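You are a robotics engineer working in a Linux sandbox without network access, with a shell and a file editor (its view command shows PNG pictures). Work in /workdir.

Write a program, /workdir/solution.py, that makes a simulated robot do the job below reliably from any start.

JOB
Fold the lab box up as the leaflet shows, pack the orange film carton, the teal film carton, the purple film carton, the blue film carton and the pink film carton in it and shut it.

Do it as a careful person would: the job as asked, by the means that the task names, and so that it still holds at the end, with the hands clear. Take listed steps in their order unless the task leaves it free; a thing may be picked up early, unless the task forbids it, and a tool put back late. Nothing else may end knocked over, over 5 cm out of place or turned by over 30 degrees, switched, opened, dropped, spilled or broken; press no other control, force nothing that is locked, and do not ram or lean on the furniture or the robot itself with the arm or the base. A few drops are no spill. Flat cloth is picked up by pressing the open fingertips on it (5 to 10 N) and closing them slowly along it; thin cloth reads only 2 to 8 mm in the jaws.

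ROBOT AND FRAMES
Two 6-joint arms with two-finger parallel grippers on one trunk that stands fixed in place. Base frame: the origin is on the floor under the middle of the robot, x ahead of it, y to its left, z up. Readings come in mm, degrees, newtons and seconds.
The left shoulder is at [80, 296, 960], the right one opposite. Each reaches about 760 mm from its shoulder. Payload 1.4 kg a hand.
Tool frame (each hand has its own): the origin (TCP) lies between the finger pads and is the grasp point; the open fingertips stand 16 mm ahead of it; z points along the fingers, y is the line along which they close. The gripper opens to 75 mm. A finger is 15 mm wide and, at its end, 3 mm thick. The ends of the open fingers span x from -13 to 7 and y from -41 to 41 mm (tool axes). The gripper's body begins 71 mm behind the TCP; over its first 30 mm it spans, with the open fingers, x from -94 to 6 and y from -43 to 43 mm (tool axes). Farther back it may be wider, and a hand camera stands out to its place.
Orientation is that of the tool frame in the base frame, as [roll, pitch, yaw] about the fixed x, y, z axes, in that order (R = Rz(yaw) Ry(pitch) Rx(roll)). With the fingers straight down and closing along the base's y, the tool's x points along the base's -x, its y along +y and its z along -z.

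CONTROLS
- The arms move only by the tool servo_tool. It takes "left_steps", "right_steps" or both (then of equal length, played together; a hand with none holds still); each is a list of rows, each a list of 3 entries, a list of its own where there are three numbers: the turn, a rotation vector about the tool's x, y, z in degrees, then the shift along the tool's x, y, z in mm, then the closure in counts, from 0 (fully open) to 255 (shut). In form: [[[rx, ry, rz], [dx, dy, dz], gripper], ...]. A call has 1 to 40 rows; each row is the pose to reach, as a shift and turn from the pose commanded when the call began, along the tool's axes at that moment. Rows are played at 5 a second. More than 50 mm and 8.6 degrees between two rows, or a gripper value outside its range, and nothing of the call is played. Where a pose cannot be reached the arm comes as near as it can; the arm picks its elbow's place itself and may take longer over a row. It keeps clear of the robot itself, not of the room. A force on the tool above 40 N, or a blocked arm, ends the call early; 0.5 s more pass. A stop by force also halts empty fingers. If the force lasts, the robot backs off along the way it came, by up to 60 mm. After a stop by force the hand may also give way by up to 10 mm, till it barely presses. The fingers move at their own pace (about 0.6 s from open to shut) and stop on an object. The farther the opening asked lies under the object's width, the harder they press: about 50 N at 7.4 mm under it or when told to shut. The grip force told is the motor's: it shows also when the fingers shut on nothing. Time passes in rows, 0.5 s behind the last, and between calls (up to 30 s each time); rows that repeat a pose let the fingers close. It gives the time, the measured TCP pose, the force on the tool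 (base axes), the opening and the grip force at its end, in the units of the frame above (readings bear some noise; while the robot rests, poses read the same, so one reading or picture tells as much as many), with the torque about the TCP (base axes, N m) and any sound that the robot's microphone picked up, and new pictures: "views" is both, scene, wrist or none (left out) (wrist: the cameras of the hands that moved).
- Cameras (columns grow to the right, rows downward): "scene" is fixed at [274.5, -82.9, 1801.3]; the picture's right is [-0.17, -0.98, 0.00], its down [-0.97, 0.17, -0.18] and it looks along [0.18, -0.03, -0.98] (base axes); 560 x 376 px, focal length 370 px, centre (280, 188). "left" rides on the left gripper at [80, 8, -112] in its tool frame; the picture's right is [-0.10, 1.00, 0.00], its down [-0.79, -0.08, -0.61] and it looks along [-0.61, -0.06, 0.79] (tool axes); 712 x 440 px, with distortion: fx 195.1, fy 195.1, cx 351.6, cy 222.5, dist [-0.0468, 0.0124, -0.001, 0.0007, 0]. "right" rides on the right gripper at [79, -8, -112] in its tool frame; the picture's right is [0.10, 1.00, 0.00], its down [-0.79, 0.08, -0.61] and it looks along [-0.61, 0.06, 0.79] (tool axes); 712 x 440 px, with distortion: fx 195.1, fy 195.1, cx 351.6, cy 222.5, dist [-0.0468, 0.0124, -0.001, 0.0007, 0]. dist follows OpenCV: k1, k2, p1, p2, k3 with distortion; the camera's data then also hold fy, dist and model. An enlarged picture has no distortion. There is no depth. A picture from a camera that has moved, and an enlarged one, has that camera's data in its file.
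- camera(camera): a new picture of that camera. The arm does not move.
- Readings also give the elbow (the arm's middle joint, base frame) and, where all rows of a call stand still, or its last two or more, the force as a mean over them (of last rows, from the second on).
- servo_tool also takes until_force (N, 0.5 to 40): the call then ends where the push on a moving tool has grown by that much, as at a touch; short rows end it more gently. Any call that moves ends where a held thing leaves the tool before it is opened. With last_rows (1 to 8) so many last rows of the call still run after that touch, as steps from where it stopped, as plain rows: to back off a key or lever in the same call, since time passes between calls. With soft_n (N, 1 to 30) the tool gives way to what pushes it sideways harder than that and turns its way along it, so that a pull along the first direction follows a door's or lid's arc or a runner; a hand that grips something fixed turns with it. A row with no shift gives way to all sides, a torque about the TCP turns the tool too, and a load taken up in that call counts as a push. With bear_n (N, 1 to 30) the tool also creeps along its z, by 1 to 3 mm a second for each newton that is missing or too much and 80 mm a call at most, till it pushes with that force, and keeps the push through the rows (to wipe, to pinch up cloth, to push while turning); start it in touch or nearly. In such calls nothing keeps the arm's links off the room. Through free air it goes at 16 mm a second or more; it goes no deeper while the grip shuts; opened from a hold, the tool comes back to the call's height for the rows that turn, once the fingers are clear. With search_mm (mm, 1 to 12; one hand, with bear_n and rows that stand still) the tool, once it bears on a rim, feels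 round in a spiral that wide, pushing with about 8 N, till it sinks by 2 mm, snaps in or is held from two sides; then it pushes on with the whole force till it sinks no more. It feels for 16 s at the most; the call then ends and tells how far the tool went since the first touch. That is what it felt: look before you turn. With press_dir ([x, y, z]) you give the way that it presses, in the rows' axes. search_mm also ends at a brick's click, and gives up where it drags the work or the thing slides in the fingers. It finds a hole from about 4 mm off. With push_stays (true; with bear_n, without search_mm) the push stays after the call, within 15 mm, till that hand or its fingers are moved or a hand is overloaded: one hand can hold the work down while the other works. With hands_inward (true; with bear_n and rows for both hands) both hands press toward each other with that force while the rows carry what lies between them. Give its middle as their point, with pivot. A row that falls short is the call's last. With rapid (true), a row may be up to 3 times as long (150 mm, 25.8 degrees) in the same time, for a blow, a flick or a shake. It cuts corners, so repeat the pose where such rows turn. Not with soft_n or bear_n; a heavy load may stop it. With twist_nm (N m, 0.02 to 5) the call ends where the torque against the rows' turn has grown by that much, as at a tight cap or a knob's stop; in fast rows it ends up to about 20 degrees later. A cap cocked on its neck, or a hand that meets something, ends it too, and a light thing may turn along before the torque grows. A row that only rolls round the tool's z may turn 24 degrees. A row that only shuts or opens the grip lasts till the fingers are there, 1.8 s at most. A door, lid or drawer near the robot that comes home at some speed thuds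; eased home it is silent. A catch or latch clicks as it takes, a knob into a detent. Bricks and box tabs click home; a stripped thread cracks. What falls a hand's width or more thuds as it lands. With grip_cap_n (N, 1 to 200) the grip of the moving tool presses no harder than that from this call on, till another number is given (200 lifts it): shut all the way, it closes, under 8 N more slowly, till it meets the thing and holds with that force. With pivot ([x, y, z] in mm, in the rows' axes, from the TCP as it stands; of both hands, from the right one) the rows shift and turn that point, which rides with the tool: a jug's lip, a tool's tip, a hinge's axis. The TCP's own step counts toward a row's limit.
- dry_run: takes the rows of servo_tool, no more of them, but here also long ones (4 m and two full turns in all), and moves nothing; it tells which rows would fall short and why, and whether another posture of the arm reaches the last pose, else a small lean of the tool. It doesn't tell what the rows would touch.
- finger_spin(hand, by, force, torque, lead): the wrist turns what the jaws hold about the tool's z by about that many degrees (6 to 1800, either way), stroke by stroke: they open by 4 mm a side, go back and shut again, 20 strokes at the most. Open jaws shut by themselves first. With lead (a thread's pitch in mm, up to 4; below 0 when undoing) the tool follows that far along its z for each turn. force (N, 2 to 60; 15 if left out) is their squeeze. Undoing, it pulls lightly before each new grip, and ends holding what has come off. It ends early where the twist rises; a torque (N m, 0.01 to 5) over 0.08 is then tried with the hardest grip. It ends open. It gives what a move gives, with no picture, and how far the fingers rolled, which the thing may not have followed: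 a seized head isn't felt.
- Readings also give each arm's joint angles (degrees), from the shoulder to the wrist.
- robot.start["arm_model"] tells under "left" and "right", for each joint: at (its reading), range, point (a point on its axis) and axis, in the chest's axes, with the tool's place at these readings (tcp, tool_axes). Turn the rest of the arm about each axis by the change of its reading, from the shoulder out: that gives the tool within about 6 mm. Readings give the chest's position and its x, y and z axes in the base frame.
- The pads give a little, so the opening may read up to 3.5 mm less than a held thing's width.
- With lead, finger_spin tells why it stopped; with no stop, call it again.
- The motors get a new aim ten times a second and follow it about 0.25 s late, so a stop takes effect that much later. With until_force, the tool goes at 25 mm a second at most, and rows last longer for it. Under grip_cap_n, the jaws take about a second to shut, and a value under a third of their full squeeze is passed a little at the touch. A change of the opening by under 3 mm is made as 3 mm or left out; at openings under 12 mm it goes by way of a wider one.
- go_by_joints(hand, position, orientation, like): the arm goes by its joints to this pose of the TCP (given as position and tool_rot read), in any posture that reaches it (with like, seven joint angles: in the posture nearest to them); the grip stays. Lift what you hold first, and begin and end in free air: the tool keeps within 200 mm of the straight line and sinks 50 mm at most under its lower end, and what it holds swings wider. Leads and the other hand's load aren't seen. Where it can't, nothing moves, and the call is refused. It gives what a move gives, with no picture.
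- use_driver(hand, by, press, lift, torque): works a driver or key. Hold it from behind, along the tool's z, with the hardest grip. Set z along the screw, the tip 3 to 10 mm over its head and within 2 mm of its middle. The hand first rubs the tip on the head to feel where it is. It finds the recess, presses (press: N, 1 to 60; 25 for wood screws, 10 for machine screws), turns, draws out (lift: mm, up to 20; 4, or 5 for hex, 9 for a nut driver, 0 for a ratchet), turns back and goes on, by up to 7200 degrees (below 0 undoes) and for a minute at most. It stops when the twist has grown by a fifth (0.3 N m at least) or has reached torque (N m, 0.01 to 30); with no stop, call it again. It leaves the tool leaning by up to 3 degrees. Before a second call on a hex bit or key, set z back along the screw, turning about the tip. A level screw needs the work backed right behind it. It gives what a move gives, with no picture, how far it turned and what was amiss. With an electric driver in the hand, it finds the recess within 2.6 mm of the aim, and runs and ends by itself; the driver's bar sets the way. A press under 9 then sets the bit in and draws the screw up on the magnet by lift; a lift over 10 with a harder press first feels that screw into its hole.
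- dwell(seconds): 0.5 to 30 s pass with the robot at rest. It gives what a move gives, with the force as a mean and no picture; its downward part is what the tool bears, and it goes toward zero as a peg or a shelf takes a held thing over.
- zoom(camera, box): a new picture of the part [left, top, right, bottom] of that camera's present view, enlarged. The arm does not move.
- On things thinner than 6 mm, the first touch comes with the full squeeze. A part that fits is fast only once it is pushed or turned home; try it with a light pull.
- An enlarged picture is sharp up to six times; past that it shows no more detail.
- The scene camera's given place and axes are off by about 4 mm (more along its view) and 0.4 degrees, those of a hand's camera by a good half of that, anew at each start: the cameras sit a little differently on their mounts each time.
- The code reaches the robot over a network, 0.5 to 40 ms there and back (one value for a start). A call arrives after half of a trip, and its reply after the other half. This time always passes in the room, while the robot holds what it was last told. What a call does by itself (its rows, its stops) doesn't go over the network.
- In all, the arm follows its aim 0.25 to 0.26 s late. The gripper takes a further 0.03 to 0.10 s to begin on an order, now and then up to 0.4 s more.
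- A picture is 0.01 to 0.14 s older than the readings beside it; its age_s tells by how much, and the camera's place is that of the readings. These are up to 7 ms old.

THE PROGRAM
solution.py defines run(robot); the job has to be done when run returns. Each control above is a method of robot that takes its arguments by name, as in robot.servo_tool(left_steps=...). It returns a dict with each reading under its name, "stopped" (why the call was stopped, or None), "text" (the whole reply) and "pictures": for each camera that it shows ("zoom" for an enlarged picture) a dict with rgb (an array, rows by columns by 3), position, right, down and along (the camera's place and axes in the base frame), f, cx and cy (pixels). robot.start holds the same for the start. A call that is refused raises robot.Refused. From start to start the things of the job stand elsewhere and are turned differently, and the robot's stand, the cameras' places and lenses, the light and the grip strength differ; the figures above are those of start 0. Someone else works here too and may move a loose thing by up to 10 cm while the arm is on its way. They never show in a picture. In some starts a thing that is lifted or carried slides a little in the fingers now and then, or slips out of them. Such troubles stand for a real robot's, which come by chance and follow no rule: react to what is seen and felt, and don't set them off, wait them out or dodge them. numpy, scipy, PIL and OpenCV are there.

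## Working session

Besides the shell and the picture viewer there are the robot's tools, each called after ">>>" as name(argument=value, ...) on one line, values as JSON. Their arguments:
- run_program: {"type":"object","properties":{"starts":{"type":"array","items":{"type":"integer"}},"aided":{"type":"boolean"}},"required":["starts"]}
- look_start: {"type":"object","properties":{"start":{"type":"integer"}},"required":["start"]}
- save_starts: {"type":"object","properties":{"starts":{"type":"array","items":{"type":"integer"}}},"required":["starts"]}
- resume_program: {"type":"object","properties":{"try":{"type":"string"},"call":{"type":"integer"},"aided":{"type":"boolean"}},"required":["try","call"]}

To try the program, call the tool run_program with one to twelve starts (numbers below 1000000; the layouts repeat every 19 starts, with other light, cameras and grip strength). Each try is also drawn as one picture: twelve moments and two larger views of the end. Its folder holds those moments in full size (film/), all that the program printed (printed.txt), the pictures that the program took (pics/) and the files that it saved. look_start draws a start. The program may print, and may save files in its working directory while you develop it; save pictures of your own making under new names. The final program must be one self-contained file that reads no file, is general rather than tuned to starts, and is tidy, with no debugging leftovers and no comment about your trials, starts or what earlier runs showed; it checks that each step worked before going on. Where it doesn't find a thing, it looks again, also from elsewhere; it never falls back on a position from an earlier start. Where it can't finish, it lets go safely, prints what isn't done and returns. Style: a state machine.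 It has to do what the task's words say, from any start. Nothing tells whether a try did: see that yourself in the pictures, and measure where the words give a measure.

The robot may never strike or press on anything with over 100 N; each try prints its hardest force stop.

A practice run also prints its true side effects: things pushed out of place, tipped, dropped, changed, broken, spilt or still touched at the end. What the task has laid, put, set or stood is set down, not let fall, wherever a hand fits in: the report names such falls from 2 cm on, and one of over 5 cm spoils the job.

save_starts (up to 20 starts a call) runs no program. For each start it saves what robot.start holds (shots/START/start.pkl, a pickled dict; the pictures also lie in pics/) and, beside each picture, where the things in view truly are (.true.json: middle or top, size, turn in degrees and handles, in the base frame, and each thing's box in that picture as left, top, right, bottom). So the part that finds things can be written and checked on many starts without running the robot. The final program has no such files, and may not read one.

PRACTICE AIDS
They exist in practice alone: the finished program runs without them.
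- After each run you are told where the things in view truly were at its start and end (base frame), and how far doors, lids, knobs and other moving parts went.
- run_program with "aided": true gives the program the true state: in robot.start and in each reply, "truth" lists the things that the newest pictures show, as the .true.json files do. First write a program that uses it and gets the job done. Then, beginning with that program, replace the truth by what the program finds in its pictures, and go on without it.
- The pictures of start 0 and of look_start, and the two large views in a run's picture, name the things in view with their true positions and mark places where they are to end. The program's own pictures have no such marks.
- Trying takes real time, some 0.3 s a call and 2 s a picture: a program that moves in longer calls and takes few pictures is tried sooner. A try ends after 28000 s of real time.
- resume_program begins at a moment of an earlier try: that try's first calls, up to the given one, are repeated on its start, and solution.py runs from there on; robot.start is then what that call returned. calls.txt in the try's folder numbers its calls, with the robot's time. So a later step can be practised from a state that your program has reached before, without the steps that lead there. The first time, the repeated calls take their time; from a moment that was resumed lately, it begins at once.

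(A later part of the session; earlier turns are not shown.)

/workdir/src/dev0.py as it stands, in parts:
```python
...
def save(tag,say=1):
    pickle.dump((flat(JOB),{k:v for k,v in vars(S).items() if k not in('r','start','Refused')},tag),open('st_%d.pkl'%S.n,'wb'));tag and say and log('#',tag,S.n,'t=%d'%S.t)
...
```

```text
truly, at the start (base frame, mm): lab box middle [332.0, 27.0, 741.0], turned 173.0 degrees; orange film carton middle [370.0, 309.0, 754.0], turned 34.0 degrees; lab box inside top [331.0, 25.0, 743.0], turned 173.0 degrees; teal film carton middle [511.0, 356.0, 754.0], turned -177.0 degrees; purple film carton middle [538.0, 54.0, 754.0], turned -69.0 degrees; blue film carton middle [502.0, -155.0, 758.0], turned -170.0 degrees; pink film carton middle [510.0, -221.0, 758.0], turned 180.0 degrees; lab box inner wall middle [352.0, 180.0, 741.0], turned to 0.0 degrees (shut 90.0, open 0.0); lab box wall top middle [348.0, 154.0, 741.0], turned to -0.0 degrees (shut 90.0, open 0.0); lab box front wall middle [345.0, 127.0, 741.0], turned to -0.0 degrees (shut 90.0, open 0.0); lab box right front ear middle [240.0, 142.0, 741.0], turned to -0.0 degrees (shut 90.0, open 0.0); lab box lid flap middle [295.0, -258.0, 741.0], turned to 0.0 degrees (shut 90.0, open 0.0); lab box left front ear middle [449.0, 115.0, 741.0], turned to -0.0 degrees (shut 90.0, open 0.0); lab box right side middle [227.0, 40.0, 741.0], turned to -0.0 degrees (shut 90.0, open 0.0); lab box lid middle [307.0, -168.0, 741.0], turned to 0.0 degrees (shut 90.0, open 0.0); lab box left side middle [436.0, 13.0, 741.0], turned to -0.0 degrees (shut 90.0, open 0.0)
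truly, at the end (base frame, mm): lab box middle [349.0, 28.0, 741.0], turned -179.0 degrees; lab box inside top [349.0, 26.0, 743.0], turned -179.0 degrees; lab box wall top middle [348.0, 101.0, 789.0], turned to 92.8 degrees (shut 90.0, open 0.0); lab box front wall middle [348.0, 105.0, 766.0], turned to 89.4 degrees (shut 90.0, open 0.0); lab box inner wall middle [348.0, 98.0, 765.0], turned to 86.3 degrees (shut 90.0, open 0.0); yellow-dotted cap middle [315.0, 525.0, 746.0], turned 90.0 degrees; blue-dotted cap middle [410.0, 525.0, 746.0], turned 90.0 degrees; lab box back wall middle [350.0, -50.0, 766.0], turned to 87.5 degrees (shut 90.0, open 0.0); lab box lid middle [349.0, 21.0, 786.0], turned to 95.1 degrees (shut 90.0, open 0.0); lab box left back ear middle [405.0, -45.0, 766.0], turned to 89.4 degrees (shut 90.0, open 0.0); lab box right side middle [267.0, 27.0, 766.0], turned to 89.7 degrees (shut 90.0, open 0.0); lab box right lid wing middle [273.0, 22.0, 768.0], turned to 93.6 degrees (shut 90.0, open 0.0); lab box left side middle [431.0, 29.0, 766.0], turned to 89.7 degrees (shut 90.0, open 0.0); green-taped lens middle [315.0, 615.0, 773.0], turned -105.0 degrees; green-dotted cap middle [220.0, 585.0, 746.0], turned 90.0 degrees; white-taped lens middle [415.0, 615.0, 776.0], turned -95.0 degrees
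truly, parts that move: lab box inner wall turns from 90 (shut) to 0 (open) degrees: 0 at the start, 0 to 130.5 on the way, 86.3 at the end; lab box wall top turns from 90 (shut) to 0 (open) degrees: -0 at the start, -0.4 to 94.3 on the way, 92.8 at the end; lab box front wall turns from 90 (shut) to 0 (open) degrees: -0 at the start, -0.1 to 90.6 on the way, 89.4 at the end; lab box right front ear turns from 90 (shut) to 0 (open) degrees: -0 at the start, -25.5 to 147.6 on the way, 89.6 at the end; lab box lid flap turns from 90 (shut) to 0 (open) degrees: 0 at the start, 0 to 107.7 on the way, 84.6 at the end; lab box left front ear turns from 90 (shut) to 0 (open) degrees: -0 at the start, -27.9 to 144 on the way, 89.6 at the end; lab box right side turns from 90 (shut) to 0 (open) degrees: -0 at the start, -0 to 145.3 on the way, 89.7 at the end; lab box lid turns from 90 (shut) to 0 (open) degrees: 0 at the start, -0.8 to 95.1 on the way, 95.1 at the end
The box is folded, packed and shut.

start 294: the program ran to its end; ended at 2126 s after 940 calls; force stops 0; side effects: none; picture: runs/155_start294/film.png
truly, at the start (base frame, mm): lab box middle [292.0, -72.0, 741.0], turned 142.0 degrees; orange film carton middle [465.0, 285.0, 754.0], turned -122.0 degrees; lab box inside top [291.0, -74.0, 743.0], turned 142.0 degrees; teal film carton middle [530.0, 81.0, 754.0], turned -98.0 degrees; purple film carton middle [446.0, 164.0, 754.0], turned 44.0 degrees; blue film carton middle [499.0, -98.0, 758.0], turned 1.0 degrees; pink film carton middle [461.0, -169.0, 758.0], turned 158.0 degrees; green-taped lens middle [315.0, 515.0, 773.0], turned -105.0 degrees; green-dotted cap middle [220.0, 485.0, 746.0], turned 90.0 degrees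; yellow-dotted cap middle [315.0, 425.0, 746.0], turned 90.0 degrees; blue-taped lens middle [315.0, 610.0, 769.0], turned -80.0 degrees; grey lens cup middle [220.0, 575.0, 750.0], turned 90.0 degrees; white-taped lens middle [415.0, 515.0, 776.0], turned -95.0 degrees; blue-dotted cap middle [410.0, 425.0, 746.0], turned 90.0 degrees; yellow-taped lens middle [415.0, 610.0, 763.0], turned -70.0 degrees; lab box left lid wing middle [244.0, -288.0, 741.0], turned to 0.0 degrees (shut 90.0, open 0.0)
truly, at the end (base frame, mm): lab box middle [346.0, 23.0, 741.0], turned -180.0 degrees; lab box inside top [346.0, 21.0, 743.0], turned -180.0 degrees; yellow-dotted cap middle [315.0, 425.0, 746.0], turned 90.0 degrees; blue-dotted cap middle [410.0, 425.0, 746.0], turned 90.0 degrees; lab box wall top middle [346.0, 97.0, 789.0], turned to 92.7 degrees (shut 90.0, open 0.0); lab box front wall middle [346.0, 100.0, 766.0], turned to 89.4 degrees (shut 90.0, open 0.0); lab box right front ear middle [294.0, 97.0, 766.0], turned to 89.6 degrees (shut 90.0, open 0.0); lab box inner wall middle [346.0, 93.0, 766.0], turned to 86.4 degrees (shut 90.0, open 0.0); green-taped lens middle [315.0, 515.0, 773.0], turned -105.0 degrees; green-dotted cap middle [220.0, 485.0, 746.0], turned 90.0 degrees; white-taped lens middle [415.0, 515.0, 776.0], turned -95.0 degrees; lab box back wall middle [346.0, -54.0, 766.0], turned to 87.5 degrees (shut 90.0, open 0.0); lab box left back ear middle [401.0, -50.0, 766.0], turned to 89.4 degrees (shut 90.0, open 0.0); lab box lid middle [346.0, 16.0, 786.0], turned to 95.1 degrees (shut 90.0, open 0.0); lab box right side middle [265.0, 23.0, 766.0], turned to 89.7 degrees (shut 90.0, open 0.0); lab box right lid wing middle [271.0,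 18.0, 768.0], turned to 94.7 degrees (shut 90.0, open 0.0)
truly, parts that move: lab box left lid wing turns from 90 (shut) to 0 (open) degrees: 0 at the start, 0 to 154.4 on the way, 91.3 at the end; lab box right front ear turns from 90 (shut) to 0 (open) degrees: -0 at the start, -26.4 to 143.1 on the way, 89.6 at the end; lab box inner wall turns from 90 (shut) to 0 (open) degrees: -0 at the start, -0 to 128.4 on the way, 86.4 at the end; lab box left back ear turns from 90 (shut) to 0 (open) degrees: 0 at the start, -28.2 to 153.7 on the way, 89.4 at the end; lab box lid turns from 90 (shut) to 0 (open) degrees: -0 at the start, -0.7 to 95.1 on the way, 95.1 at the end; lab box back wall turns from 90 (shut) to 0 (open) degrees: -0 at the start, -0.2 to 90.5 on the way, 87.5 at the end; lab box left side turns from 90 (shut) to 0 (open) degrees: -0 at the start, -0 to 146.8 on the way, 89.7 at the end; lab box wall top turns from 90 (shut) to 0 (open) degrees: -0 at the start, -0.4 to 94.9 on the way, 92.7 at the end
The box is folded, packed and shut.

start 295: the program ran to its end; ended at 2252 s after 1011 calls; force stops 0; side effects: none; picture: runs/155_start295/film.png
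truly, at the start (base frame, mm): lab box middle [353.0, 98.0, 741.0], turned 151.0 degrees; orange film carton middle [599.0, 272.0, 754.0], turned -149.0 degrees; lab box inside top [352.0, 96.0, 743.0], turned 151.0 degrees; teal film carton middle [549.0, 80.0, 754.0], turned 125.0 degrees; purple film carton middle [490.0, -67.0, 754.0], turned 142.0 degrees; blue film carton middle [481.0, -166.0, 758.0], turned 169.0 degrees; pink film carton middle [554.0, -253.0, 758.0], turned 166.0 degrees; lab box front wall middle [402.0, 186.0, 741.0], turned to -0.0 degrees (shut 90.0, open 0.0); lab box wall top middle [415.0, 210.0, 741.0], turned to -0.0 degrees (shut 90.0, open 0.0); lab box right front ear middle [310.0, 238.0, 741.0], turned to -0.0 degrees (shut 90.0, open 0.0); lab box right side middle [261.0, 149.0, 741.0], turned to 0.0 degrees (shut 90.0, open 0.0); lab box inner wall middle [428.0, 234.0, 741.0], turned to 0.0 degrees (shut 90.0, open 0.0); lab box left front ear middle [495.0, 137.0, 741.0], turned to -0.0 degrees (shut 90.0, open 0.0); lab box left side middle [446.0, 47.0, 741.0], turned to -0.0 degrees (shut 90.0, open 0.0); lab box back wall middle [305.0, 9.0, 741.0], turned to -0.0 degrees (shut 90.0, open 0.0); lab box right back ear middle [212.0, 61.0, 741.0], turned to 0.0 degrees (shut 90.0, open 0.0)
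truly, at the end (base frame, mm): lab box middle [351.0, 16.0, 741.0], turned -179.0 degrees; lab box inside top [351.0, 14.0, 743.0], turned -179.0 degrees; yellow-dotted cap middle [315.0, 475.0, 746.0], turned 90.0 degrees; lab box wall top middle [350.0, 89.0, 789.0], turned to 92.5 degrees (shut 90.0, open 0.0); lab box front wall middle [350.0, 93.0, 766.0], turned to 89.4 degrees (shut 90.0, open 0.0); blue-dotted cap middle [410.0, 475.0, 746.0], turned 90.0 degrees; lab box inner wall middle [350.0, 85.0, 766.0], turned to 86.7 degrees (shut 90.0, open 0.0); lab box back wall middle [353.0, -62.0, 766.0], turned to 87.6 degrees (shut 90.0, open 0.0); lab box left back ear middle [408.0, -56.0, 766.0], turned to 89.4 degrees (shut 90.0, open 0.0); green-dotted cap middle [220.0, 535.0, 746.0], turned 90.0 degrees; lab box lid middle [352.0, 9.0, 786.0], turned to 95.1 degrees (shut 90.0, open 0.0); lab box right side middle [270.0, 14.0, 766.0], turned to 89.7 degrees (shut 90.0, open 0.0); lab box right lid wing middle [275.0, 9.0, 768.0], turned to 92.6 degrees (shut 90.0, open 0.0); lab box left side middle [433.0, 18.0, 766.0], turned to 89.7 degrees (shut 90.0, open 0.0); white-dotted cap middle [500.0, 610.0, 746.0], turned 90.0 degrees
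truly, parts that move: lab box front wall turns from 90 (shut) to 0 (open) degrees: -0 at the start, -0.1 to 90.6 on the way, 89.4 at the end; lab box wall top turns from 90 (shut) to 0 (open) degrees: -0 at the start, -0.4 to 94.9 on the way, 92.5 at the end; lab box right front ear turns from 90 (shut) to 0 (open) degrees: -0 at the start, -26.5 to 148.1 on the way, 89.6 at the end; lab box right side turns from 90 (shut) to 0 (open) degrees: 0 at the start, 0 to 145.6 on the way, 89.7 at the end; lab box inner wall turns from 90 (shut) to 0 (open) degrees: 0 at the start, 0 to 125.4 on the way, 86.7 at the end; lab box left front ear turns from 90 (shut) to 0 (open) degrees: -0 at the start, -27.9 to 138.1 on the way, 89.6 at the end; lab box left side turns from 90 (shut) to 0 (open) degrees: -0 at the start, -0 to 146.5 on the way, 89.7 at the end; lab box back wall turns from 90 (shut) to 0 (open) degrees: -0 at the start, -0.1 to 90.6 on the way, 87.6 at the end
The box is folded, packed and shut.

start 296: the program ran to its end; ended at 2337 s after 1079 calls; force stops 0; side effects: none; picture: runs/155_start296/film.png
truly, at the start (base frame, mm): lab box middle [339.0, 134.0, 741.0], turned 163.0 degrees; orange film carton middle [676.0, 296.0, 754.0], turned -43.0 degrees; lab box inside top [338.0, 133.0, 743.0], turned 163.0 degrees; teal film carton middle [559.0, 257.0, 754.0], turned -35.0 degrees; purple film carton middle [563.0, 91.0, 754.0], turned 139.0 degrees; blue film carton middle [486.0, -100.0, 758.0], turned -145.0 degrees; pink film carton middle [454.0, -192.0, 758.0], turned 140.0 degrees; yellow-dotted cap middle [315.0, 525.0, 746.0], turned 90.0 degrees; green-dotted cap middle [220.0, 585.0, 746.0], turned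 90.0 degrees; green-taped lens middle [315.0, 615.0, 773.0], turned -105.0 degrees; blue-dotted cap middle [410.0, 525.0, 746.0], turned 90.0 degrees; white-taped lens middle [415.0, 615.0, 776.0], turned -95.0 degrees; grey lens cup middle [220.0, 675.0, 750.0], turned 90.0 degrees; blue-taped lens middle [315.0, 710.0, 769.0], turned -80.0 degrees; lab box right front ear middle [268.0, 263.0, 741.0], turned to -0.0 degrees (shut 90.0, open 0.0); lab box inner wall middle [384.0, 282.0, 741.0], turned to 0.0 degrees (shut 90.0, open 0.0)
truly, at the end (base frame, mm): lab box middle [348.0, 17.0, 741.0], turned 180.0 degrees; lab box inside top [348.0, 15.0, 743.0], turned 180.0 degrees; lab box wall top middle [348.0, 90.0, 789.0], turned to 94.8 degrees (shut 90.0, open 0.0); lab box front wall middle [348.0, 94.0, 766.0], turned to 89.4 degrees (shut 90.0, open 0.0); lab box right front ear middle [296.0, 91.0, 766.0], turned to 89.6 degrees (shut 90.0, open 0.0); lab box inner wall middle [348.0, 87.0, 765.0], turned to 84.4 degrees (shut 90.0, open 0.0); yellow-dotted cap middle [315.0, 525.0, 746.0], turned 90.0 degrees; lab box back wall middle [348.0, -61.0, 766.0], turned to 87.5 degrees (shut 90.0, open 0.0); blue-dotted cap middle [410.0, 525.0, 746.0], turned 90.0 degrees; lab box left back ear middle [402.0, -57.0, 766.0], turned to 89.4 degrees (shut 90.0, open 0.0); lab box lid middle [348.0, 10.0, 786.0], turned to 95.1 degrees (shut 90.0, open 0.0); lab box right side middle [267.0, 17.0, 766.0], turned to 89.8 degrees (shut 90.0, open 0.0); lab box right lid wing middle [272.0, 12.0, 768.0], turned to 91.9 degrees (shut 90.0, open 0.0); lab box left side middle [430.0, 17.0, 766.0], turned to 89.8 degrees (shut 90.0, open 0.0); green-taped lens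 middle [315.0, 615.0, 773.0], turned -105.0 degrees; green-dotted cap middle [220.0, 585.0, 746.0], turned 90.0 degrees
truly, parts that move: lab box right front ear turns from 90 (shut) to 0 (open) degrees: -0 at the start, -27.9 to 152.1 on the way, 89.6 at the end; lab box inner wall turns from 90 (shut) to 0 (open) degrees: 0 at the start, 0 to 103.4 on the way, 84.4 at the end; lab box wall top turns from 90 (shut) to 0 (open) degrees: -0 at the start, -0 to 97.5 on the way, 94.8 at the end; lab box front wall turns from 90 (shut) to 0 (open) degrees: -0 at the start, -0.1 to 90.6 on the way, 89.4 at the end; lab box right side turns from 90 (shut) to 0 (open) degrees: -0 at the start, -0 to 146.6 on the way, 89.8 at the end; lab box left front ear turns from 90 (shut) to 0 (open) degrees: -0 at the start, -31.2 to 147.8 on the way, 89.6 at the end; lab box left side turns from 90 (shut) to 0 (open) degrees: -0 at the start, -0 to 147.5 on the way, 89.8 at the end; lab box lid flap turns from 90 (shut) to 0 (open) degrees: 0 at the start, 0 to 105.2 on the way, 84.6 at the end
The box is folded, packed and shut.

start 297: the program ran to its end; ended at 2108 s after 920 calls; force stops 0; side effects: none; picture: runs/155_start297/film.png
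truly, at the start (base frame, mm): lab box middle [414.0, -12.0, 741.0], turned 174.0 degrees; orange film carton middle [643.0, 249.0, 754.0], turned 26.0 degrees; lab box inside top [414.0, -14.0, 743.0], turned 174.0 degrees; teal film carton middle [616.0, -1.0, 754.0], turned 43.0 degrees; purple film carton middle [565.0, 201.0, 754.0], turned -82.0 degrees; blue film carton middle [587.0, 91.0, 758.0], turned -44.0 degrees; pink film carton middle [645.0, -113.0, 758.0], turned -165.0 degrees; lab box right front ear middle [320.0, 101.0, 741.0], turned to -0.0 degrees (shut 90.0, open 0.0); lab box inner wall middle [431.0, 142.0, 741.0], turned to 0.0 degrees (shut 90.0, open 0.0); lab box wall top middle [428.0, 115.0, 741.0], turned to -0.0 degrees (shut 90.0, open 0.0); lab box front wall middle [425.0, 88.0, 741.0], turned to -0.0 degrees (shut 90.0, open 0.0); lab box lid flap middle [382.0, -298.0, 741.0], turned to 0.0 degrees (shut 90.0, open 0.0); lab box right side middle [309.0, -1.0, 741.0], turned to 0.0 degrees (shut 90.0, open 0.0); lab box left front ear middle [530.0, 78.0, 741.0], turned to -0.0 degrees (shut 90.0, open 0.0); yellow-dotted cap middle [415.0, 475.0, 746.0], turned 90.0 degrees; lab box lid middle [392.0, -207.0, 741.0], turned to 0.0 degrees (shut 90.0, open 0.0)
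truly, at the end (base frame, mm): lab box middle [348.0, 25.0, 741.0], turned 180.0 degrees; lab box inside top [348.0, 24.0, 743.0], turned 180.0 degrees; lab box wall top middle [348.0, 99.0, 790.0], turned to 89.4 degrees (shut 90.0, open 0.0); lab box front wall middle [348.0, 102.0, 766.0], turned to 89.4 degrees (shut 90.0, open 0.0); lab box right front ear middle [296.0, 99.0, 766.0], turned to 89.6 degrees (shut 90.0, open 0.0); lab box inner wall middle [348.0, 95.0, 766.0], turned to 89.8 degrees (shut 90.0, open 0.0); lab box lid flap middle [348.0, 90.0, 763.0], turned to 84.6 degrees (shut 90.0, open 0.0); yellow-dotted cap middle [415.0, 475.0, 746.0], turned 90.0 degrees; lab box back wall middle [347.0, -52.0, 766.0], turned to 87.6 degrees (shut 90.0, open 0.0); lab box left back ear middle [402.0, -48.0, 766.0], turned to 89.6 degrees (shut 90.0, open 0.0); lab box lid middle [348.0, 18.0, 786.0], turned to 95.1 degrees (shut 90.0, open 0.0); blue-dotted cap middle [510.0, 475.0, 746.0], turned 90.0 degrees; lab box right side middle [266.0, 26.0, 766.0], turned to 89.6 degrees (shut 90.0, open 0.0); lab box right lid wing middle [271.0, 21.0, 768.0], turned to 91.7 degrees (shut 90.0, open 0.0); lab box left side middle [429.0, 25.0, 766.0], turned to 89.6 degrees (shut 90.0, open 0.0); white-taped lens middle [515.0, 565.0, 776.0], turned -95.0 degrees
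truly, parts that move: lab box right front ear turns from 90 (shut) to 0 (open) degrees: -0 at the start, -26.3 to 144.4 on the way, 89.6 at the end; lab box inner wall turns from 90 (shut) to 0 (open) degrees: 0 at the start, 0 to 132.3 on the way, 89.8 at the end; lab box wall top turns from 90 (shut) to 0 (open) degrees: -0 at the start, -0.4 to 91 on the way, 89.4 at the end; lab box front wall turns from 90 (shut) to 0 (open) degrees: -0 at the start, -0.1 to 90.5 on the way, 89.4 at the end; lab box lid flap turns from 90 (shut) to 0 (open) degrees: 0 at the start, 0 to 103.2 on the way, 84.6 at the end; lab box right side turns from 90 (shut) to 0 (open) degrees: 0 at the start, 0 to 145.6 on the way, 89.6 at the end; lab box left front ear turns from 90 (shut) to 0 (open) degrees: -0 at the start, -27.9 to 143.2 on the way, 89.6 at the end; lab box lid turns from 90 (shut) to 0 (open) degrees: 0 at the start, -0.5 to 95.1 on the way, 95.1 at the end
The box is folded, packed and shut.

start 298: the program ran to its end; ended at 2171 s after 960 calls; force stops 0; side effects: none; picture: runs/155_start298/film.png
truly, at the start (base frame, mm): lab box middle [344.0, 214.0, 741.0], turned -173.0 degrees; orange film carton middle [551.0, 400.0, 754.0], turned 104.0 degrees; lab box inside top [344.0, 212.0, 743.0], turned -173.0 degrees; teal film carton middle [559.0, 214.0, 754.0], turned -109.0 degrees; purple film carton middle [533.0, -38.0, 754.0], turned 22.0 degrees; blue film carton middle [426.0, -185.0, 758.0], turned 164.0 degrees; pink film carton middle [520.0, -145.0, 758.0], turned 70.0 degrees; lab box front wall middle [331.0, 314.0, 741.0], turned to -0.0 degrees (shut 90.0, open 0.0); lab box right side middle [239.0, 200.0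, 741.0], turned to -0.0 degrees (shut 90.0, open 0.0); lab box wall top middle [327.0, 341.0, 741.0], turned to -0.0 degrees (shut 90.0, open 0.0); lab box right front ear middle [226.0, 302.0, 741.0], turned to -0.0 degrees (shut 90.0, open 0.0); lab box inner wall middle [324.0, 368.0, 741.0], turned to 0.0 degrees (shut 90.0, open 0.0); lab box back wall middle [357.0, 114.0, 741.0], turned to -0.0 degrees (shut 90.0, open 0.0); lab box left side middle [449.0, 227.0, 741.0], turned to -0.0 degrees (shut 90.0, open 0.0); lab box right back ear middle [252.0, 101.0, 741.0], turned to 0.0 degrees (shut 90.0, open 0.0); lab box left front ear middle [435.0, 329.0, 741.0], turned to -0.0 degrees (shut 90.0, open 0.0)
truly, at the end (base frame, mm): lab box middle [344.0, 22.0, 741.0], turned -179.0 degrees; lab box wall top middle [342.0, 95.0, 789.0], turned to 93.4 degrees (shut 90.0, open 0.0); lab box front wall middle [342.0, 98.0, 766.0], turned to 89.4 degrees (shut 90.0, open 0.0); lab box inner wall middle [342.0, 91.0, 765.0], turned to 85.8 degrees (shut 90.0, open 0.0); yellow-dotted cap middle [315.0, 525.0, 746.0], turned 90.0 degrees; lab box back wall middle [346.0, -56.0, 766.0], turned to 87.6 degrees (shut 90.0, open 0.0); blue-dotted cap middle [410.0, 525.0, 746.0], turned 90.0 degrees; lab box lid middle [344.0, 15.0, 786.0], turned to 95.1 degrees (shut 90.0, open 0.0); lab box right side middle [263.0, 20.0, 766.0], turned to 89.7 degrees (shut 90.0, open 0.0); lab box right lid wing middle [268.0, 15.0, 768.0], turned to 92.6 degrees (shut 90.0, open 0.0); lab box left side middle [426.0, 24.0, 766.0], turned to 89.7 degrees (shut 90.0, open 0.0); lab box left lid wing middle [420.0, 19.0, 768.0], turned to 93.5 degrees (shut 90.0, open 0.0);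 green-taped lens middle [315.0, 615.0, 773.0], turned -105.0 degrees; green-dotted cap middle [220.0, 585.0, 746.0], turned 90.0 degrees; white-taped lens middle [415.0, 615.0, 776.0], turned -95.0 degrees; grey lens cup middle [220.0, 675.0, 750.0], turned 90.0 degrees
truly, parts that move: lab box front wall turns from 90 (shut) to 0 (open) degrees: -0 at the start, -0.1 to 90.6 on the way, 89.4 at the end; lab box right side turns from 90 (shut) to 0 (open) degrees: -0 at the start, -0 to 145.2 on the way, 89.7 at the end; lab box wall top turns from 90 (shut) to 0 (open) degrees: -0 at the start, -0.4 to 95 on the way, 93.4 at the end; lab box right front ear turns from 90 (shut) to 0 (open) degrees: -0 at the start, -25.2 to 146.6 on the way, 89.6 at the end; lab box inner wall turns from 90 (shut) to 0 (open) degrees: 0 at the start, 0 to 126.2 on the way, 85.8 at the end; lab box back wall turns from 90 (shut) to 0 (open) degrees: -0 at the start, -0.1 to 90.5 on the way, 87.6 at the end; lab box left side turns from 90 (shut) to 0 (open) degrees: -0 at the start, -0 to 147 on the way, 89.7 at the end; lab box right back ear turns from 90 (shut) to 0 (open) degrees: 0 at the start, -25.2 to 150.2 on the way, 89.4 at the end
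The box is folded, packed and shut.

start 299: the program ran to its end; ended at 2070 s after 893 calls; force stops 0; side effects: none; picture: runs/155_start299/film.png
truly, at the start (base frame, mm): lab box middle [308.0, 26.0, 741.0], turned 161.0 degrees; orange film carton middle [526.0, 178.0, 754.0], turned 161.0 degrees; lab box inside top [307.0, 24.0, 743.0], turned 161.0 degrees; teal film carton middle [524.0, -42.0, 754.0], turned -97.0 degrees; purple film carton middle [462.0, 332.0, 754.0], turned 165.0 degrees; blue film carton middle [510.0, -135.0, 758.0], turned 142.0 degrees; pink film carton middle [598.0, -271.0, 758.0], turned 32.0 degrees; green-taped lens middle [315.0, 565.0, 773.0], turned -105.0 degrees; yellow-dotted cap middle [315.0, 475.0, 746.0], turned 90.0 degrees; green-dotted cap middle [220.0, 535.0, 746.0], turned 90.0 degrees; white-taped lens middle [415.0, 565.0, 776.0], turned -95.0 degrees; blue-dotted cap middle [410.0, 475.0, 746.0], turned 90.0 degrees; grey lens cup middle [220.0, 625.0, 750.0], turned 90.0 degrees; blue-taped lens middle [315.0, 660.0, 769.0], turned -80.0 degrees; lab box lid flap middle [216.0, -246.0, 741.0], turned to 0.0 degrees (shut 90.0, open 0.0); yellow-taped lens middle [415.0, 660.0, 763.0], turned -70.0 degrees
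truly, at the end (base frame, mm): lab box middle [347.0, 30.0, 741.0], turned -178.0 degrees; lab box inside top [347.0, 28.0, 743.0], turned -178.0 degrees; lab box wall top middle [344.0, 103.0, 789.0], turned to 93.5 degrees (shut 90.0, open 0.0); lab box front wall middle [344.0, 106.0, 766.0], turned to 89.4 degrees (shut 90.0, open 0.0); lab box inner wall middle [344.0, 99.0, 765.0], turned to 85.6 degrees (shut 90.0, open 0.0); lab box lid flap middle [345.0, 95.0, 763.0], turned to 84.5 degrees (shut 90.0, open 0.0); blue-dotted cap middle [410.0, 475.0, 746.0], turned 90.0 degrees; lab box back wall middle [349.0, -48.0, 766.0], turned to 87.5 degrees (shut 90.0, open 0.0); green-taped lens middle [315.0, 565.0, 773.0], turned -105.0 degrees; lab box lid middle [347.0, 23.0, 786.0], turned to 95.1 degrees (shut 90.0, open 0.0); lab box left back ear middle [404.0, -42.0, 766.0], turned to 89.4 degrees (shut 90.0, open 0.0); white-taped lens middle [415.0, 565.0, 776.0], turned -95.0 degrees; lab box right side middle [265.0, 27.0, 766.0], turned to 89.7 degrees (shut 90.0, open 0.0); lab box right lid wing middle [270.0, 22.0, 768.0], turned to 90.6 degrees (shut 90.0, open 0.0); lab box left side middle [428.0, 32.0, 766.0], turned to 89.7 degrees (shut 90.0, open 0.0); grey lens cup middle [220.0, 625.0, 750.0], turned 90.0 degrees
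truly, parts that move: lab box lid flap turns from 90 (shut) to 0 (open) degrees: 0 at the start, 0 to 105.8 on the way, 84.5 at the end; lab box inner wall turns from 90 (shut) to 0 (open) degrees: 0 at the start, 0 to 123.3 on the way, 85.6 at the end; lab box right front ear turns from 90 (shut) to 0 (open) degrees: -0 at the start, -27.3 to 146.1 on the way, 89.6 at the end; lab box wall top turns from 90 (shut) to 0 (open) degrees: -0 at the start, -1.8 to 95 on the way, 93.5 at the end; lab box front wall turns from 90 (shut) to 0 (open) degrees: -0 at the start, -0.1 to 90.6 on the way, 89.4 at the end; lab box left lid wing turns from 90 (shut) to 0 (open) degrees: 0 at the start, 0 to 154.7 on the way, 91.4 at the end; lab box lid turns from 90 (shut) to 0 (open) degrees: -0 at the start, -0.8 to 95.1 on the way, 95.1 at the end; lab box left front ear turns from 90 (shut) to 0 (open) degrees: -0 at the start, -27.9 to 137.9 on the way, 89.6 at the end
The box is folded, packed and shut.

start 300: the program ran to its end; ended at 2090 s after 926 calls; force stops 0; side effects: none; picture: runs/155_start300/film.png
truly, at the start (base frame, mm): lab box middle [301.0, 6.0, 741.0], turned -167.0 degrees; orange film carton middle [490.0, 275.0, 754.0], turned -97.0 degrees; lab box inside top [301.0, 5.0, 743.0], turned -167.0 degrees; teal film carton middle [542.0, 130.0, 754.0], turned -90.0 degrees; purple film carton middle [508.0, -42.0, 754.0], turned -28.0 degrees; blue film carton middle [536.0, -143.0, 758.0], turned -37.0 degrees; pink film carton middle [593.0, -268.0, 758.0], turned 38.0 degrees; lab box left front ear middle [381.0, 130.0, 741.0], turned to -0.0 degrees (shut 90.0, open 0.0); lab box inner wall middle [266.0, 158.0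, 741.0], turned to 0.0 degrees (shut 90.0, open 0.0); lab box wall top middle [272.0, 131.0, 741.0], turned to -0.0 degrees (shut 90.0, open 0.0); lab box front wall middle [278.0, 105.0, 741.0], turned to -0.0 degrees (shut 90.0, open 0.0); lab box left side middle [404.0, 30.0, 741.0], turned to -0.0 degrees (shut 90.0, open 0.0); lab box right front ear middle [175.0, 83.0, 741.0], turned to -0.0 degrees (shut 90.0, open 0.0); lab box right side middle [198.0, -17.0, 741.0], turned to -0.0 degrees (shut 90.0, open 0.0); lab box lid flap middle [365.0, -273.0, 741.0], turned to 0.0 degrees (shut 90.0, open 0.0); lab box left back ear middle [426.0, -68.0, 741.0], turned to 0.0 degrees (shut 90.0, open 0.0)
truly, at the end (base frame, mm): lab box middle [355.0, 22.0, 741.0], turned 179.0 degrees; lab box inside top [355.0, 21.0, 743.0], turned 179.0 degrees; lab box wall top middle [356.0, 96.0, 789.0], turned to 93.4 degrees (shut 90.0, open 0.0); yellow-dotted cap middle [315.0, 475.0, 746.0], turned 90.0 degrees; lab box front wall middle [356.0, 99.0, 766.0], turned to 89.4 degrees (shut 90.0, open 0.0); lab box inner wall middle [356.0, 92.0, 765.0], turned to 85.7 degrees (shut 90.0, open 0.0); blue-dotted cap middle [410.0, 475.0, 746.0], turned 90.0 degrees; lab box back wall middle [354.0, -55.0, 766.0], turned to 87.5 degrees (shut 90.0, open 0.0); green-taped lens middle [315.0, 565.0, 773.0], turned -105.0 degrees; lab box left back ear middle [409.0, -52.0, 766.0], turned to 89.4 degrees (shut 90.0, open 0.0); green-dotted cap middle [220.0, 535.0, 746.0], turned 90.0 degrees; lab box lid middle [355.0, 15.0, 786.0], turned to 94.9 degrees (shut 90.0, open 0.0); white-taped lens middle [415.0, 565.0, 776.0], turned -95.0 degrees; lab box right side middle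 [273.0, 23.0, 766.0], turned to 89.7 degrees (shut 90.0, open 0.0); lab box right lid wing middle [279.0, 18.0, 768.0], turned to 92.6 degrees (shut 90.0, open 0.0); lab box left side middle [437.0, 21.0, 766.0], turned to 89.7 degrees (shut 90.0, open 0.0)
truly, parts that move: lab box left front ear turns from 90 (shut) to 0 (open) degrees: -0 at the start, -29 to 144.8 on the way, 89.6 at the end; lab box inner wall turns from 90 (shut) to 0 (open) degrees: 0 at the start, 0 to 129.7 on the way, 85.7 at the end; lab box wall top turns from 90 (shut) to 0 (open) degrees: -0 at the start, -0.4 to 95 on the way, 93.4 at the end; lab box front wall turns from 90 (shut) to 0 (open) degrees: -0 at the start, -0.1 to 90.5 on the way, 89.4 at the end; lab box left side turns from 90 (shut) to 0 (open) degrees: -0 at the start, -0 to 147 on the way, 89.7 at the end; lab box right front ear turns from 90 (shut) to 0 (open) degrees: -0 at the start, -26.7 to 144.5 on the way, 89.6 at the end; lab box right side turns from 90 (shut) to 0 (open) degrees: -0 at the start, -0 to 145.7 on the way, 89.7 at the end; lab box lid flap turns from 90 (shut) to 0 (open) degrees: 0 at the start, 0 to 108.8 on the way, 84.8 at the end
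The box is folded, packed and shut.

start 301: the program ran to its end; ended at 2041 s after 890 calls; force stops 0; side effects: none; picture: runs/155_start301/film.png
truly, at the start (base frame, mm): lab box middle [308.0, 1.0, 741.0], turned -161.0 degrees; orange film carton middle [442.0, 168.0, 754.0], turned -90.0 degrees; lab box inside top [309.0, -1.0, 743.0], turned -161.0 degrees; teal film carton middle [546.0, 31.0, 754.0], turned -67.0 degrees; purple film carton middle [549.0, -65.0, 754.0], turned 73.0 degrees; blue film carton middle [540.0, -246.0, 758.0], turned 4.0 degrees; pink film carton middle [543.0, -338.0, 758.0], turned 111.0 degrees; green-taped lens middle [315.0, 465.0, 773.0], turned -105.0 degrees; green-dotted cap middle [220.0, 435.0, 746.0], turned 90.0 degrees; yellow-dotted cap middle [315.0, 375.0, 746.0], turned 90.0 degrees; blue-taped lens middle [315.0, 560.0, 769.0], turned -80.0 degrees; white-taped lens middle [415.0, 465.0, 776.0], turned -95.0 degrees; grey lens cup middle [220.0, 525.0, 750.0], turned 90.0 degrees; blue-dotted cap middle [410.0, 375.0, 746.0], turned 90.0 degrees; yellow-taped lens middle [415.0, 560.0, 763.0], turned -70.0 degrees; white-dotted cap middle [500.0, 510.0, 746.0], turned 90.0 degrees
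truly, at the end (base frame, mm): lab box middle [345.0, 28.0, 741.0], turned -180.0 degrees; lab box inside top [345.0, 26.0, 743.0], turned -180.0 degrees; yellow-dotted cap middle [315.0, 375.0, 746.0], turned 90.0 degrees; blue-dotted cap middle [410.0, 375.0, 746.0], turned 90.0 degrees; green-taped lens middle [315.0, 465.0, 773.0], turned -105.0 degrees; white-taped lens middle [415.0, 465.0, 776.0], turned -95.0 degrees; lab box wall top middle [345.0, 101.0, 789.0], turned to 92.4 degrees (shut 90.0, open 0.0); green-dotted cap middle [220.0, 435.0, 746.0], turned 90.0 degrees; lab box front wall middle [345.0, 104.0, 766.0], turned to 89.4 degrees (shut 90.0, open 0.0); lab box right front ear middle [293.0, 101.0, 766.0], turned to 89.6 degrees (shut 90.0, open 0.0); lab box inner wall middle [345.0, 97.0, 766.0], turned to 86.8 degrees (shut 90.0, open 0.0); lab box back wall middle [346.0, -50.0, 766.0], turned to 87.6 degrees (shut 90.0, open 0.0); blue-taped lens middle [315.0, 560.0, 769.0], turned -80.0 degrees; grey lens cup middle [220.0, 525.0, 750.0], turned 90.0 degrees; lab box left back ear middle [400.0, -45.0, 766.0], turned to 90.0 degrees (shut 90.0, open 0.0); lab box lid middle [345.0, 21.0, 786.0], turned to 94.9 degrees (shut 90.0, open 0.0)
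truly, parts that move: lab box inner wall turns from 90 (shut) to 0 (open) degrees: 0 at the start, 0 to 128 on the way, 86.8 at the end; lab box wall top turns from 90 (shut) to 0 (open) degrees: -0 at the start, -0.4 to 94.8 on the way, 92.4 at the end; lab box left front ear turns from 90 (shut) to 0 (open) degrees: -0 at the start, -47.7 to 141.8 on the way, 89.6 at the end; lab box front wall turns from 90 (shut) to 0 (open) degrees: -0 at the start, -0.1 to 90.5 on the way, 89.4 at the end; lab box right lid wing turns from 90 (shut) to 0 (open) degrees: 0 at the start, 0 to 157.4 on the way, 93.7 at the end; lab box lid flap turns from 90 (shut) to 0 (open) degrees: 0 at the start, 0 to 107.7 on the way, 84.8 at the end; lab box lid turns from 90 (shut) to 0 (open) degrees: 0 at the start, -0.7 to 94.9 on the way, 94.9 at the end; lab box left side turns from 90 (shut) to 0 (open) degrees: -0 at the start, -0 to 151.5 on the way, 89.7 at the end
The box is folded, packed and shut.
```

```bash
cd /workdir && cat tools/final_check.py && python3 tools/final_check.py 155; for s in runs/155_start*; do echo "== $s: $(cat $s/printed.txt | tr '\n' '|')"; done; ls runs/155_start290
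```

```text
import sys,glob,os,json,re
import numpy as np, cv2
from PIL import Image, ImageDraw
sys.path.insert(0,'/workdir')
os.chdir('/workdir')
n=sys.argv[1]
H={"orange":(17,10,.5),"teal":(180,22,.3),"purple":(272,26,.28),"blue":(222,14,.42),"pink":(336,22,.29)}
tiles=[]
for d in sorted(glob.glob(f'runs/{n}_*')):
    ps=sorted(glob.glob(d+'/pics/*.png'),key=lambda p:int(os.path.basename(p).split('_')[0]))
    # last picture taken from above the box (camera looks steeply down)
    best=None
    for p in ps[::-1]:
        j=json.load(open(p[:-4]+'.json'))
        if abs(j['position'][1]-50)<115 and j['along'][2]<-0.7 and j['position'][2]>940:
            best=p;break
    row=[]
    for p in (best,ps[-1]):
        im=Image.open(p).convert('RGB')
        a=np.asarray(im).astype(float); a=np.clip(255*(a/ np.percentile(a,99))**0.75,0,255).astype('uint8')
        im=Image.fromarray(a).crop((212,40,492,290) if p==best else (192,0,512,286)).resize((280,250))
        ImageDraw.Draw(im).text((3,3),d[-3:]+' '+os.path.basename(p),fill=(255,255,0))
        row.append(np.asarray(im))
    tiles.append(np.hstack(row))
while len(tiles)%3: tiles.append(np.zeros_like(tiles[0]))
Image.fromarray(np.vstack([np.hstack(tiles[i:i+3]) for i in range(0,len(tiles),3)])).save('view/fc.png')
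== runs/155_start290: The box is folded, packed and shut.|
== runs/155_start291: The box is folded, packed and shut.|
== runs/155_start292: The box is folded, packed and shut.|
== runs/155_start293: The box is folded, packed and shut.|
== runs/155_start294: The box is folded, packed and shut.|
== runs/155_start295: The box is folded, packed and shut.|
== runs/155_start296: The box is folded, packed and shut.|
== runs/155_start297: The box is folded, packed and shut.|
== runs/155_start298: The box is folded, packed and shut.|
== runs/155_start299: The box is folded, packed and shut.|
== runs/155_start300: The box is folded, packed and shut.|
== runs/155_start301: The box is folded, packed and shut.|
calls.txt
film
film.png
pics
printed.txt
solution.py
```

View /workdir/view/fc.png

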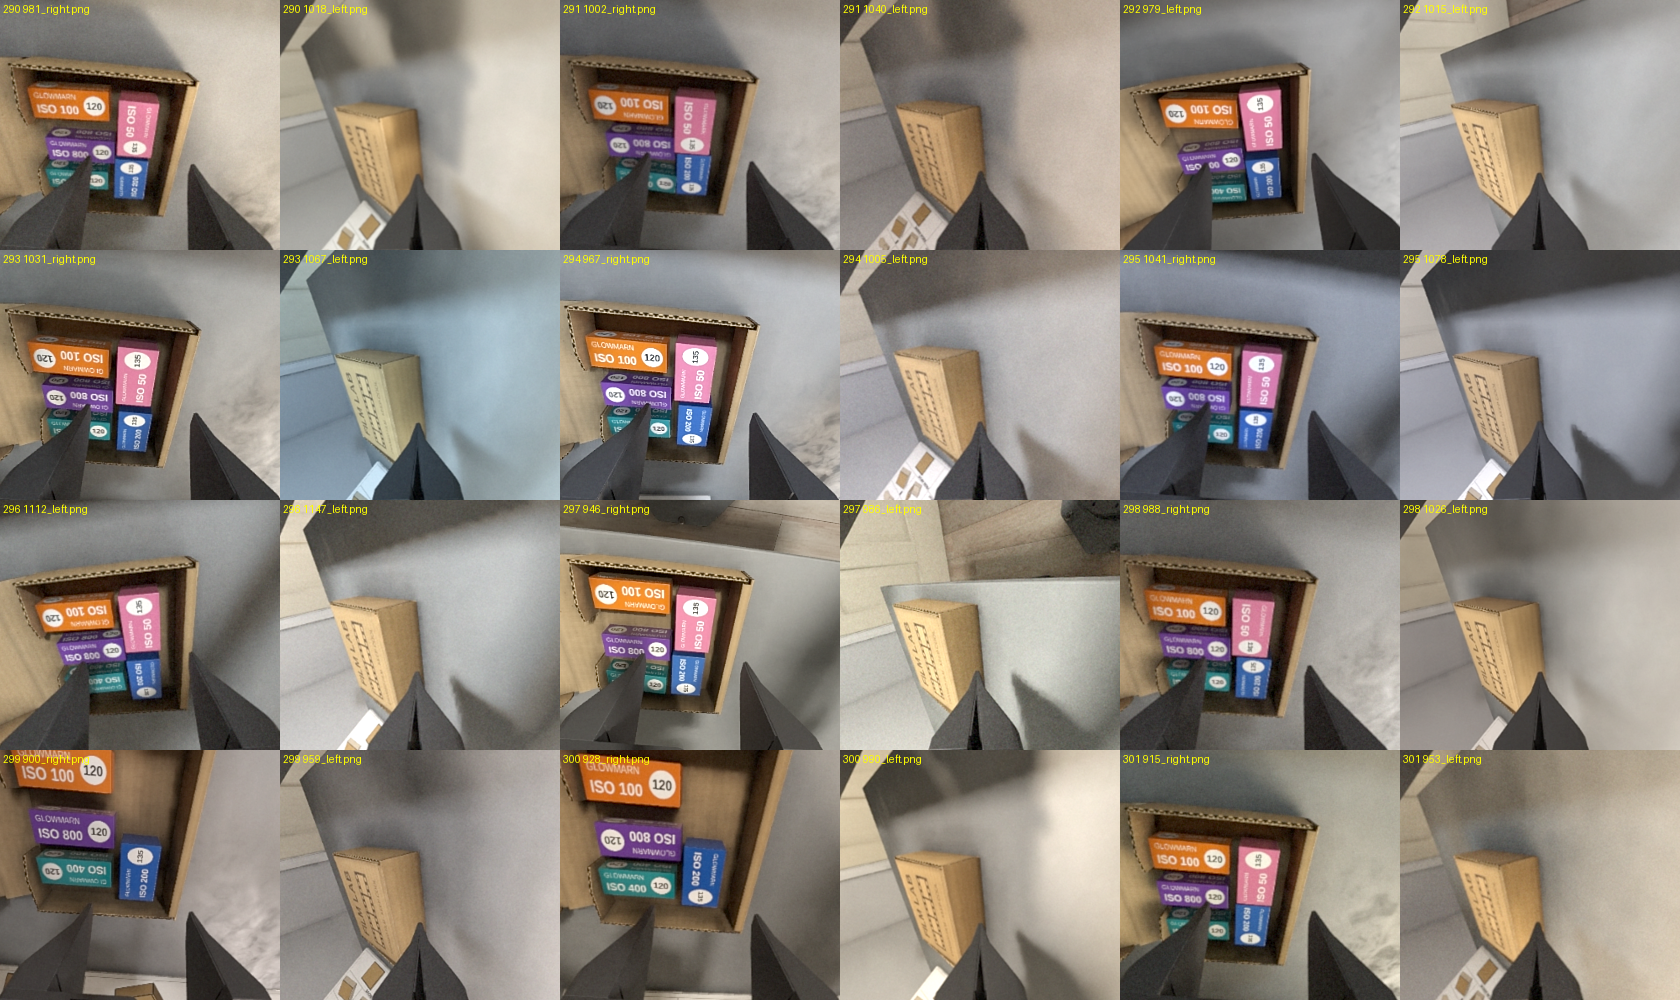

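```bash
cd /workdir && python3 - <<'E'
import glob,os
import numpy as np
from PIL import Image, ImageDraw
rows=[]
for s in (299,300):
    ps=sorted(glob.glob(f'runs/155_start{s}/pics/*.png'),key=lambda p:int(os.path.basename(p).split('_')[0]))
    print([os.path.basename(p) for p in ps[-14:]])
    ps=[p for p in ps if 'right' in p][-3:]
    row=[]
    for p in ps:
        im=Image.open(p).convert('RGB').resize((534,330))
        ImageDraw.Draw(im).text((3,3),f'{s} '+os.path.basename(p),fill=(255,255,0))
        row.append(np.asarray(im))
    rows.append(np.hstack(row))
Image.fromarray(np.vstack(rows)).save('view/fc2.png')
E
head -5 runs/155_start291/calls.txt; for s in runs/155_start*; do echo "$s: $(grep -ciE 'stop|left the|slip|thud' $s/calls.txt)"; done
```

```text
['900_right.png', '903_right.png', '910_right.png', '913_right.png', '914_right.png', '923_right.png', '928_left.png', '939_left.png', '941_left.png', '943_left.png', '947_left.png', '949_left.png', '958_left.png', '959_left.png']
['931_right.png', '939_right.png', '942_right.png', '943_right.png', '953_right.png', '958_left.png', '969_left.png', '971_left.png', '973_left.png', '977_left.png', '979_left.png', '981_left.png', '989_left.png', '990_left.png']
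1 1.1 s go_by_joints
2 2.3 s go_by_joints
3 5.2 s servo_tool
4 5.9 s go_by_joints
5 6.0 s camera
runs/155_start290: 0
runs/155_start291: 0
runs/155_start292: 0
runs/155_start293: 0
runs/155_start294: 0
runs/155_start295: 0
runs/155_start296: 0
runs/155_start297: 0
runs/155_start298: 0
runs/155_start299: 0
runs/155_start300: 0
runs/155_start301: 0
```

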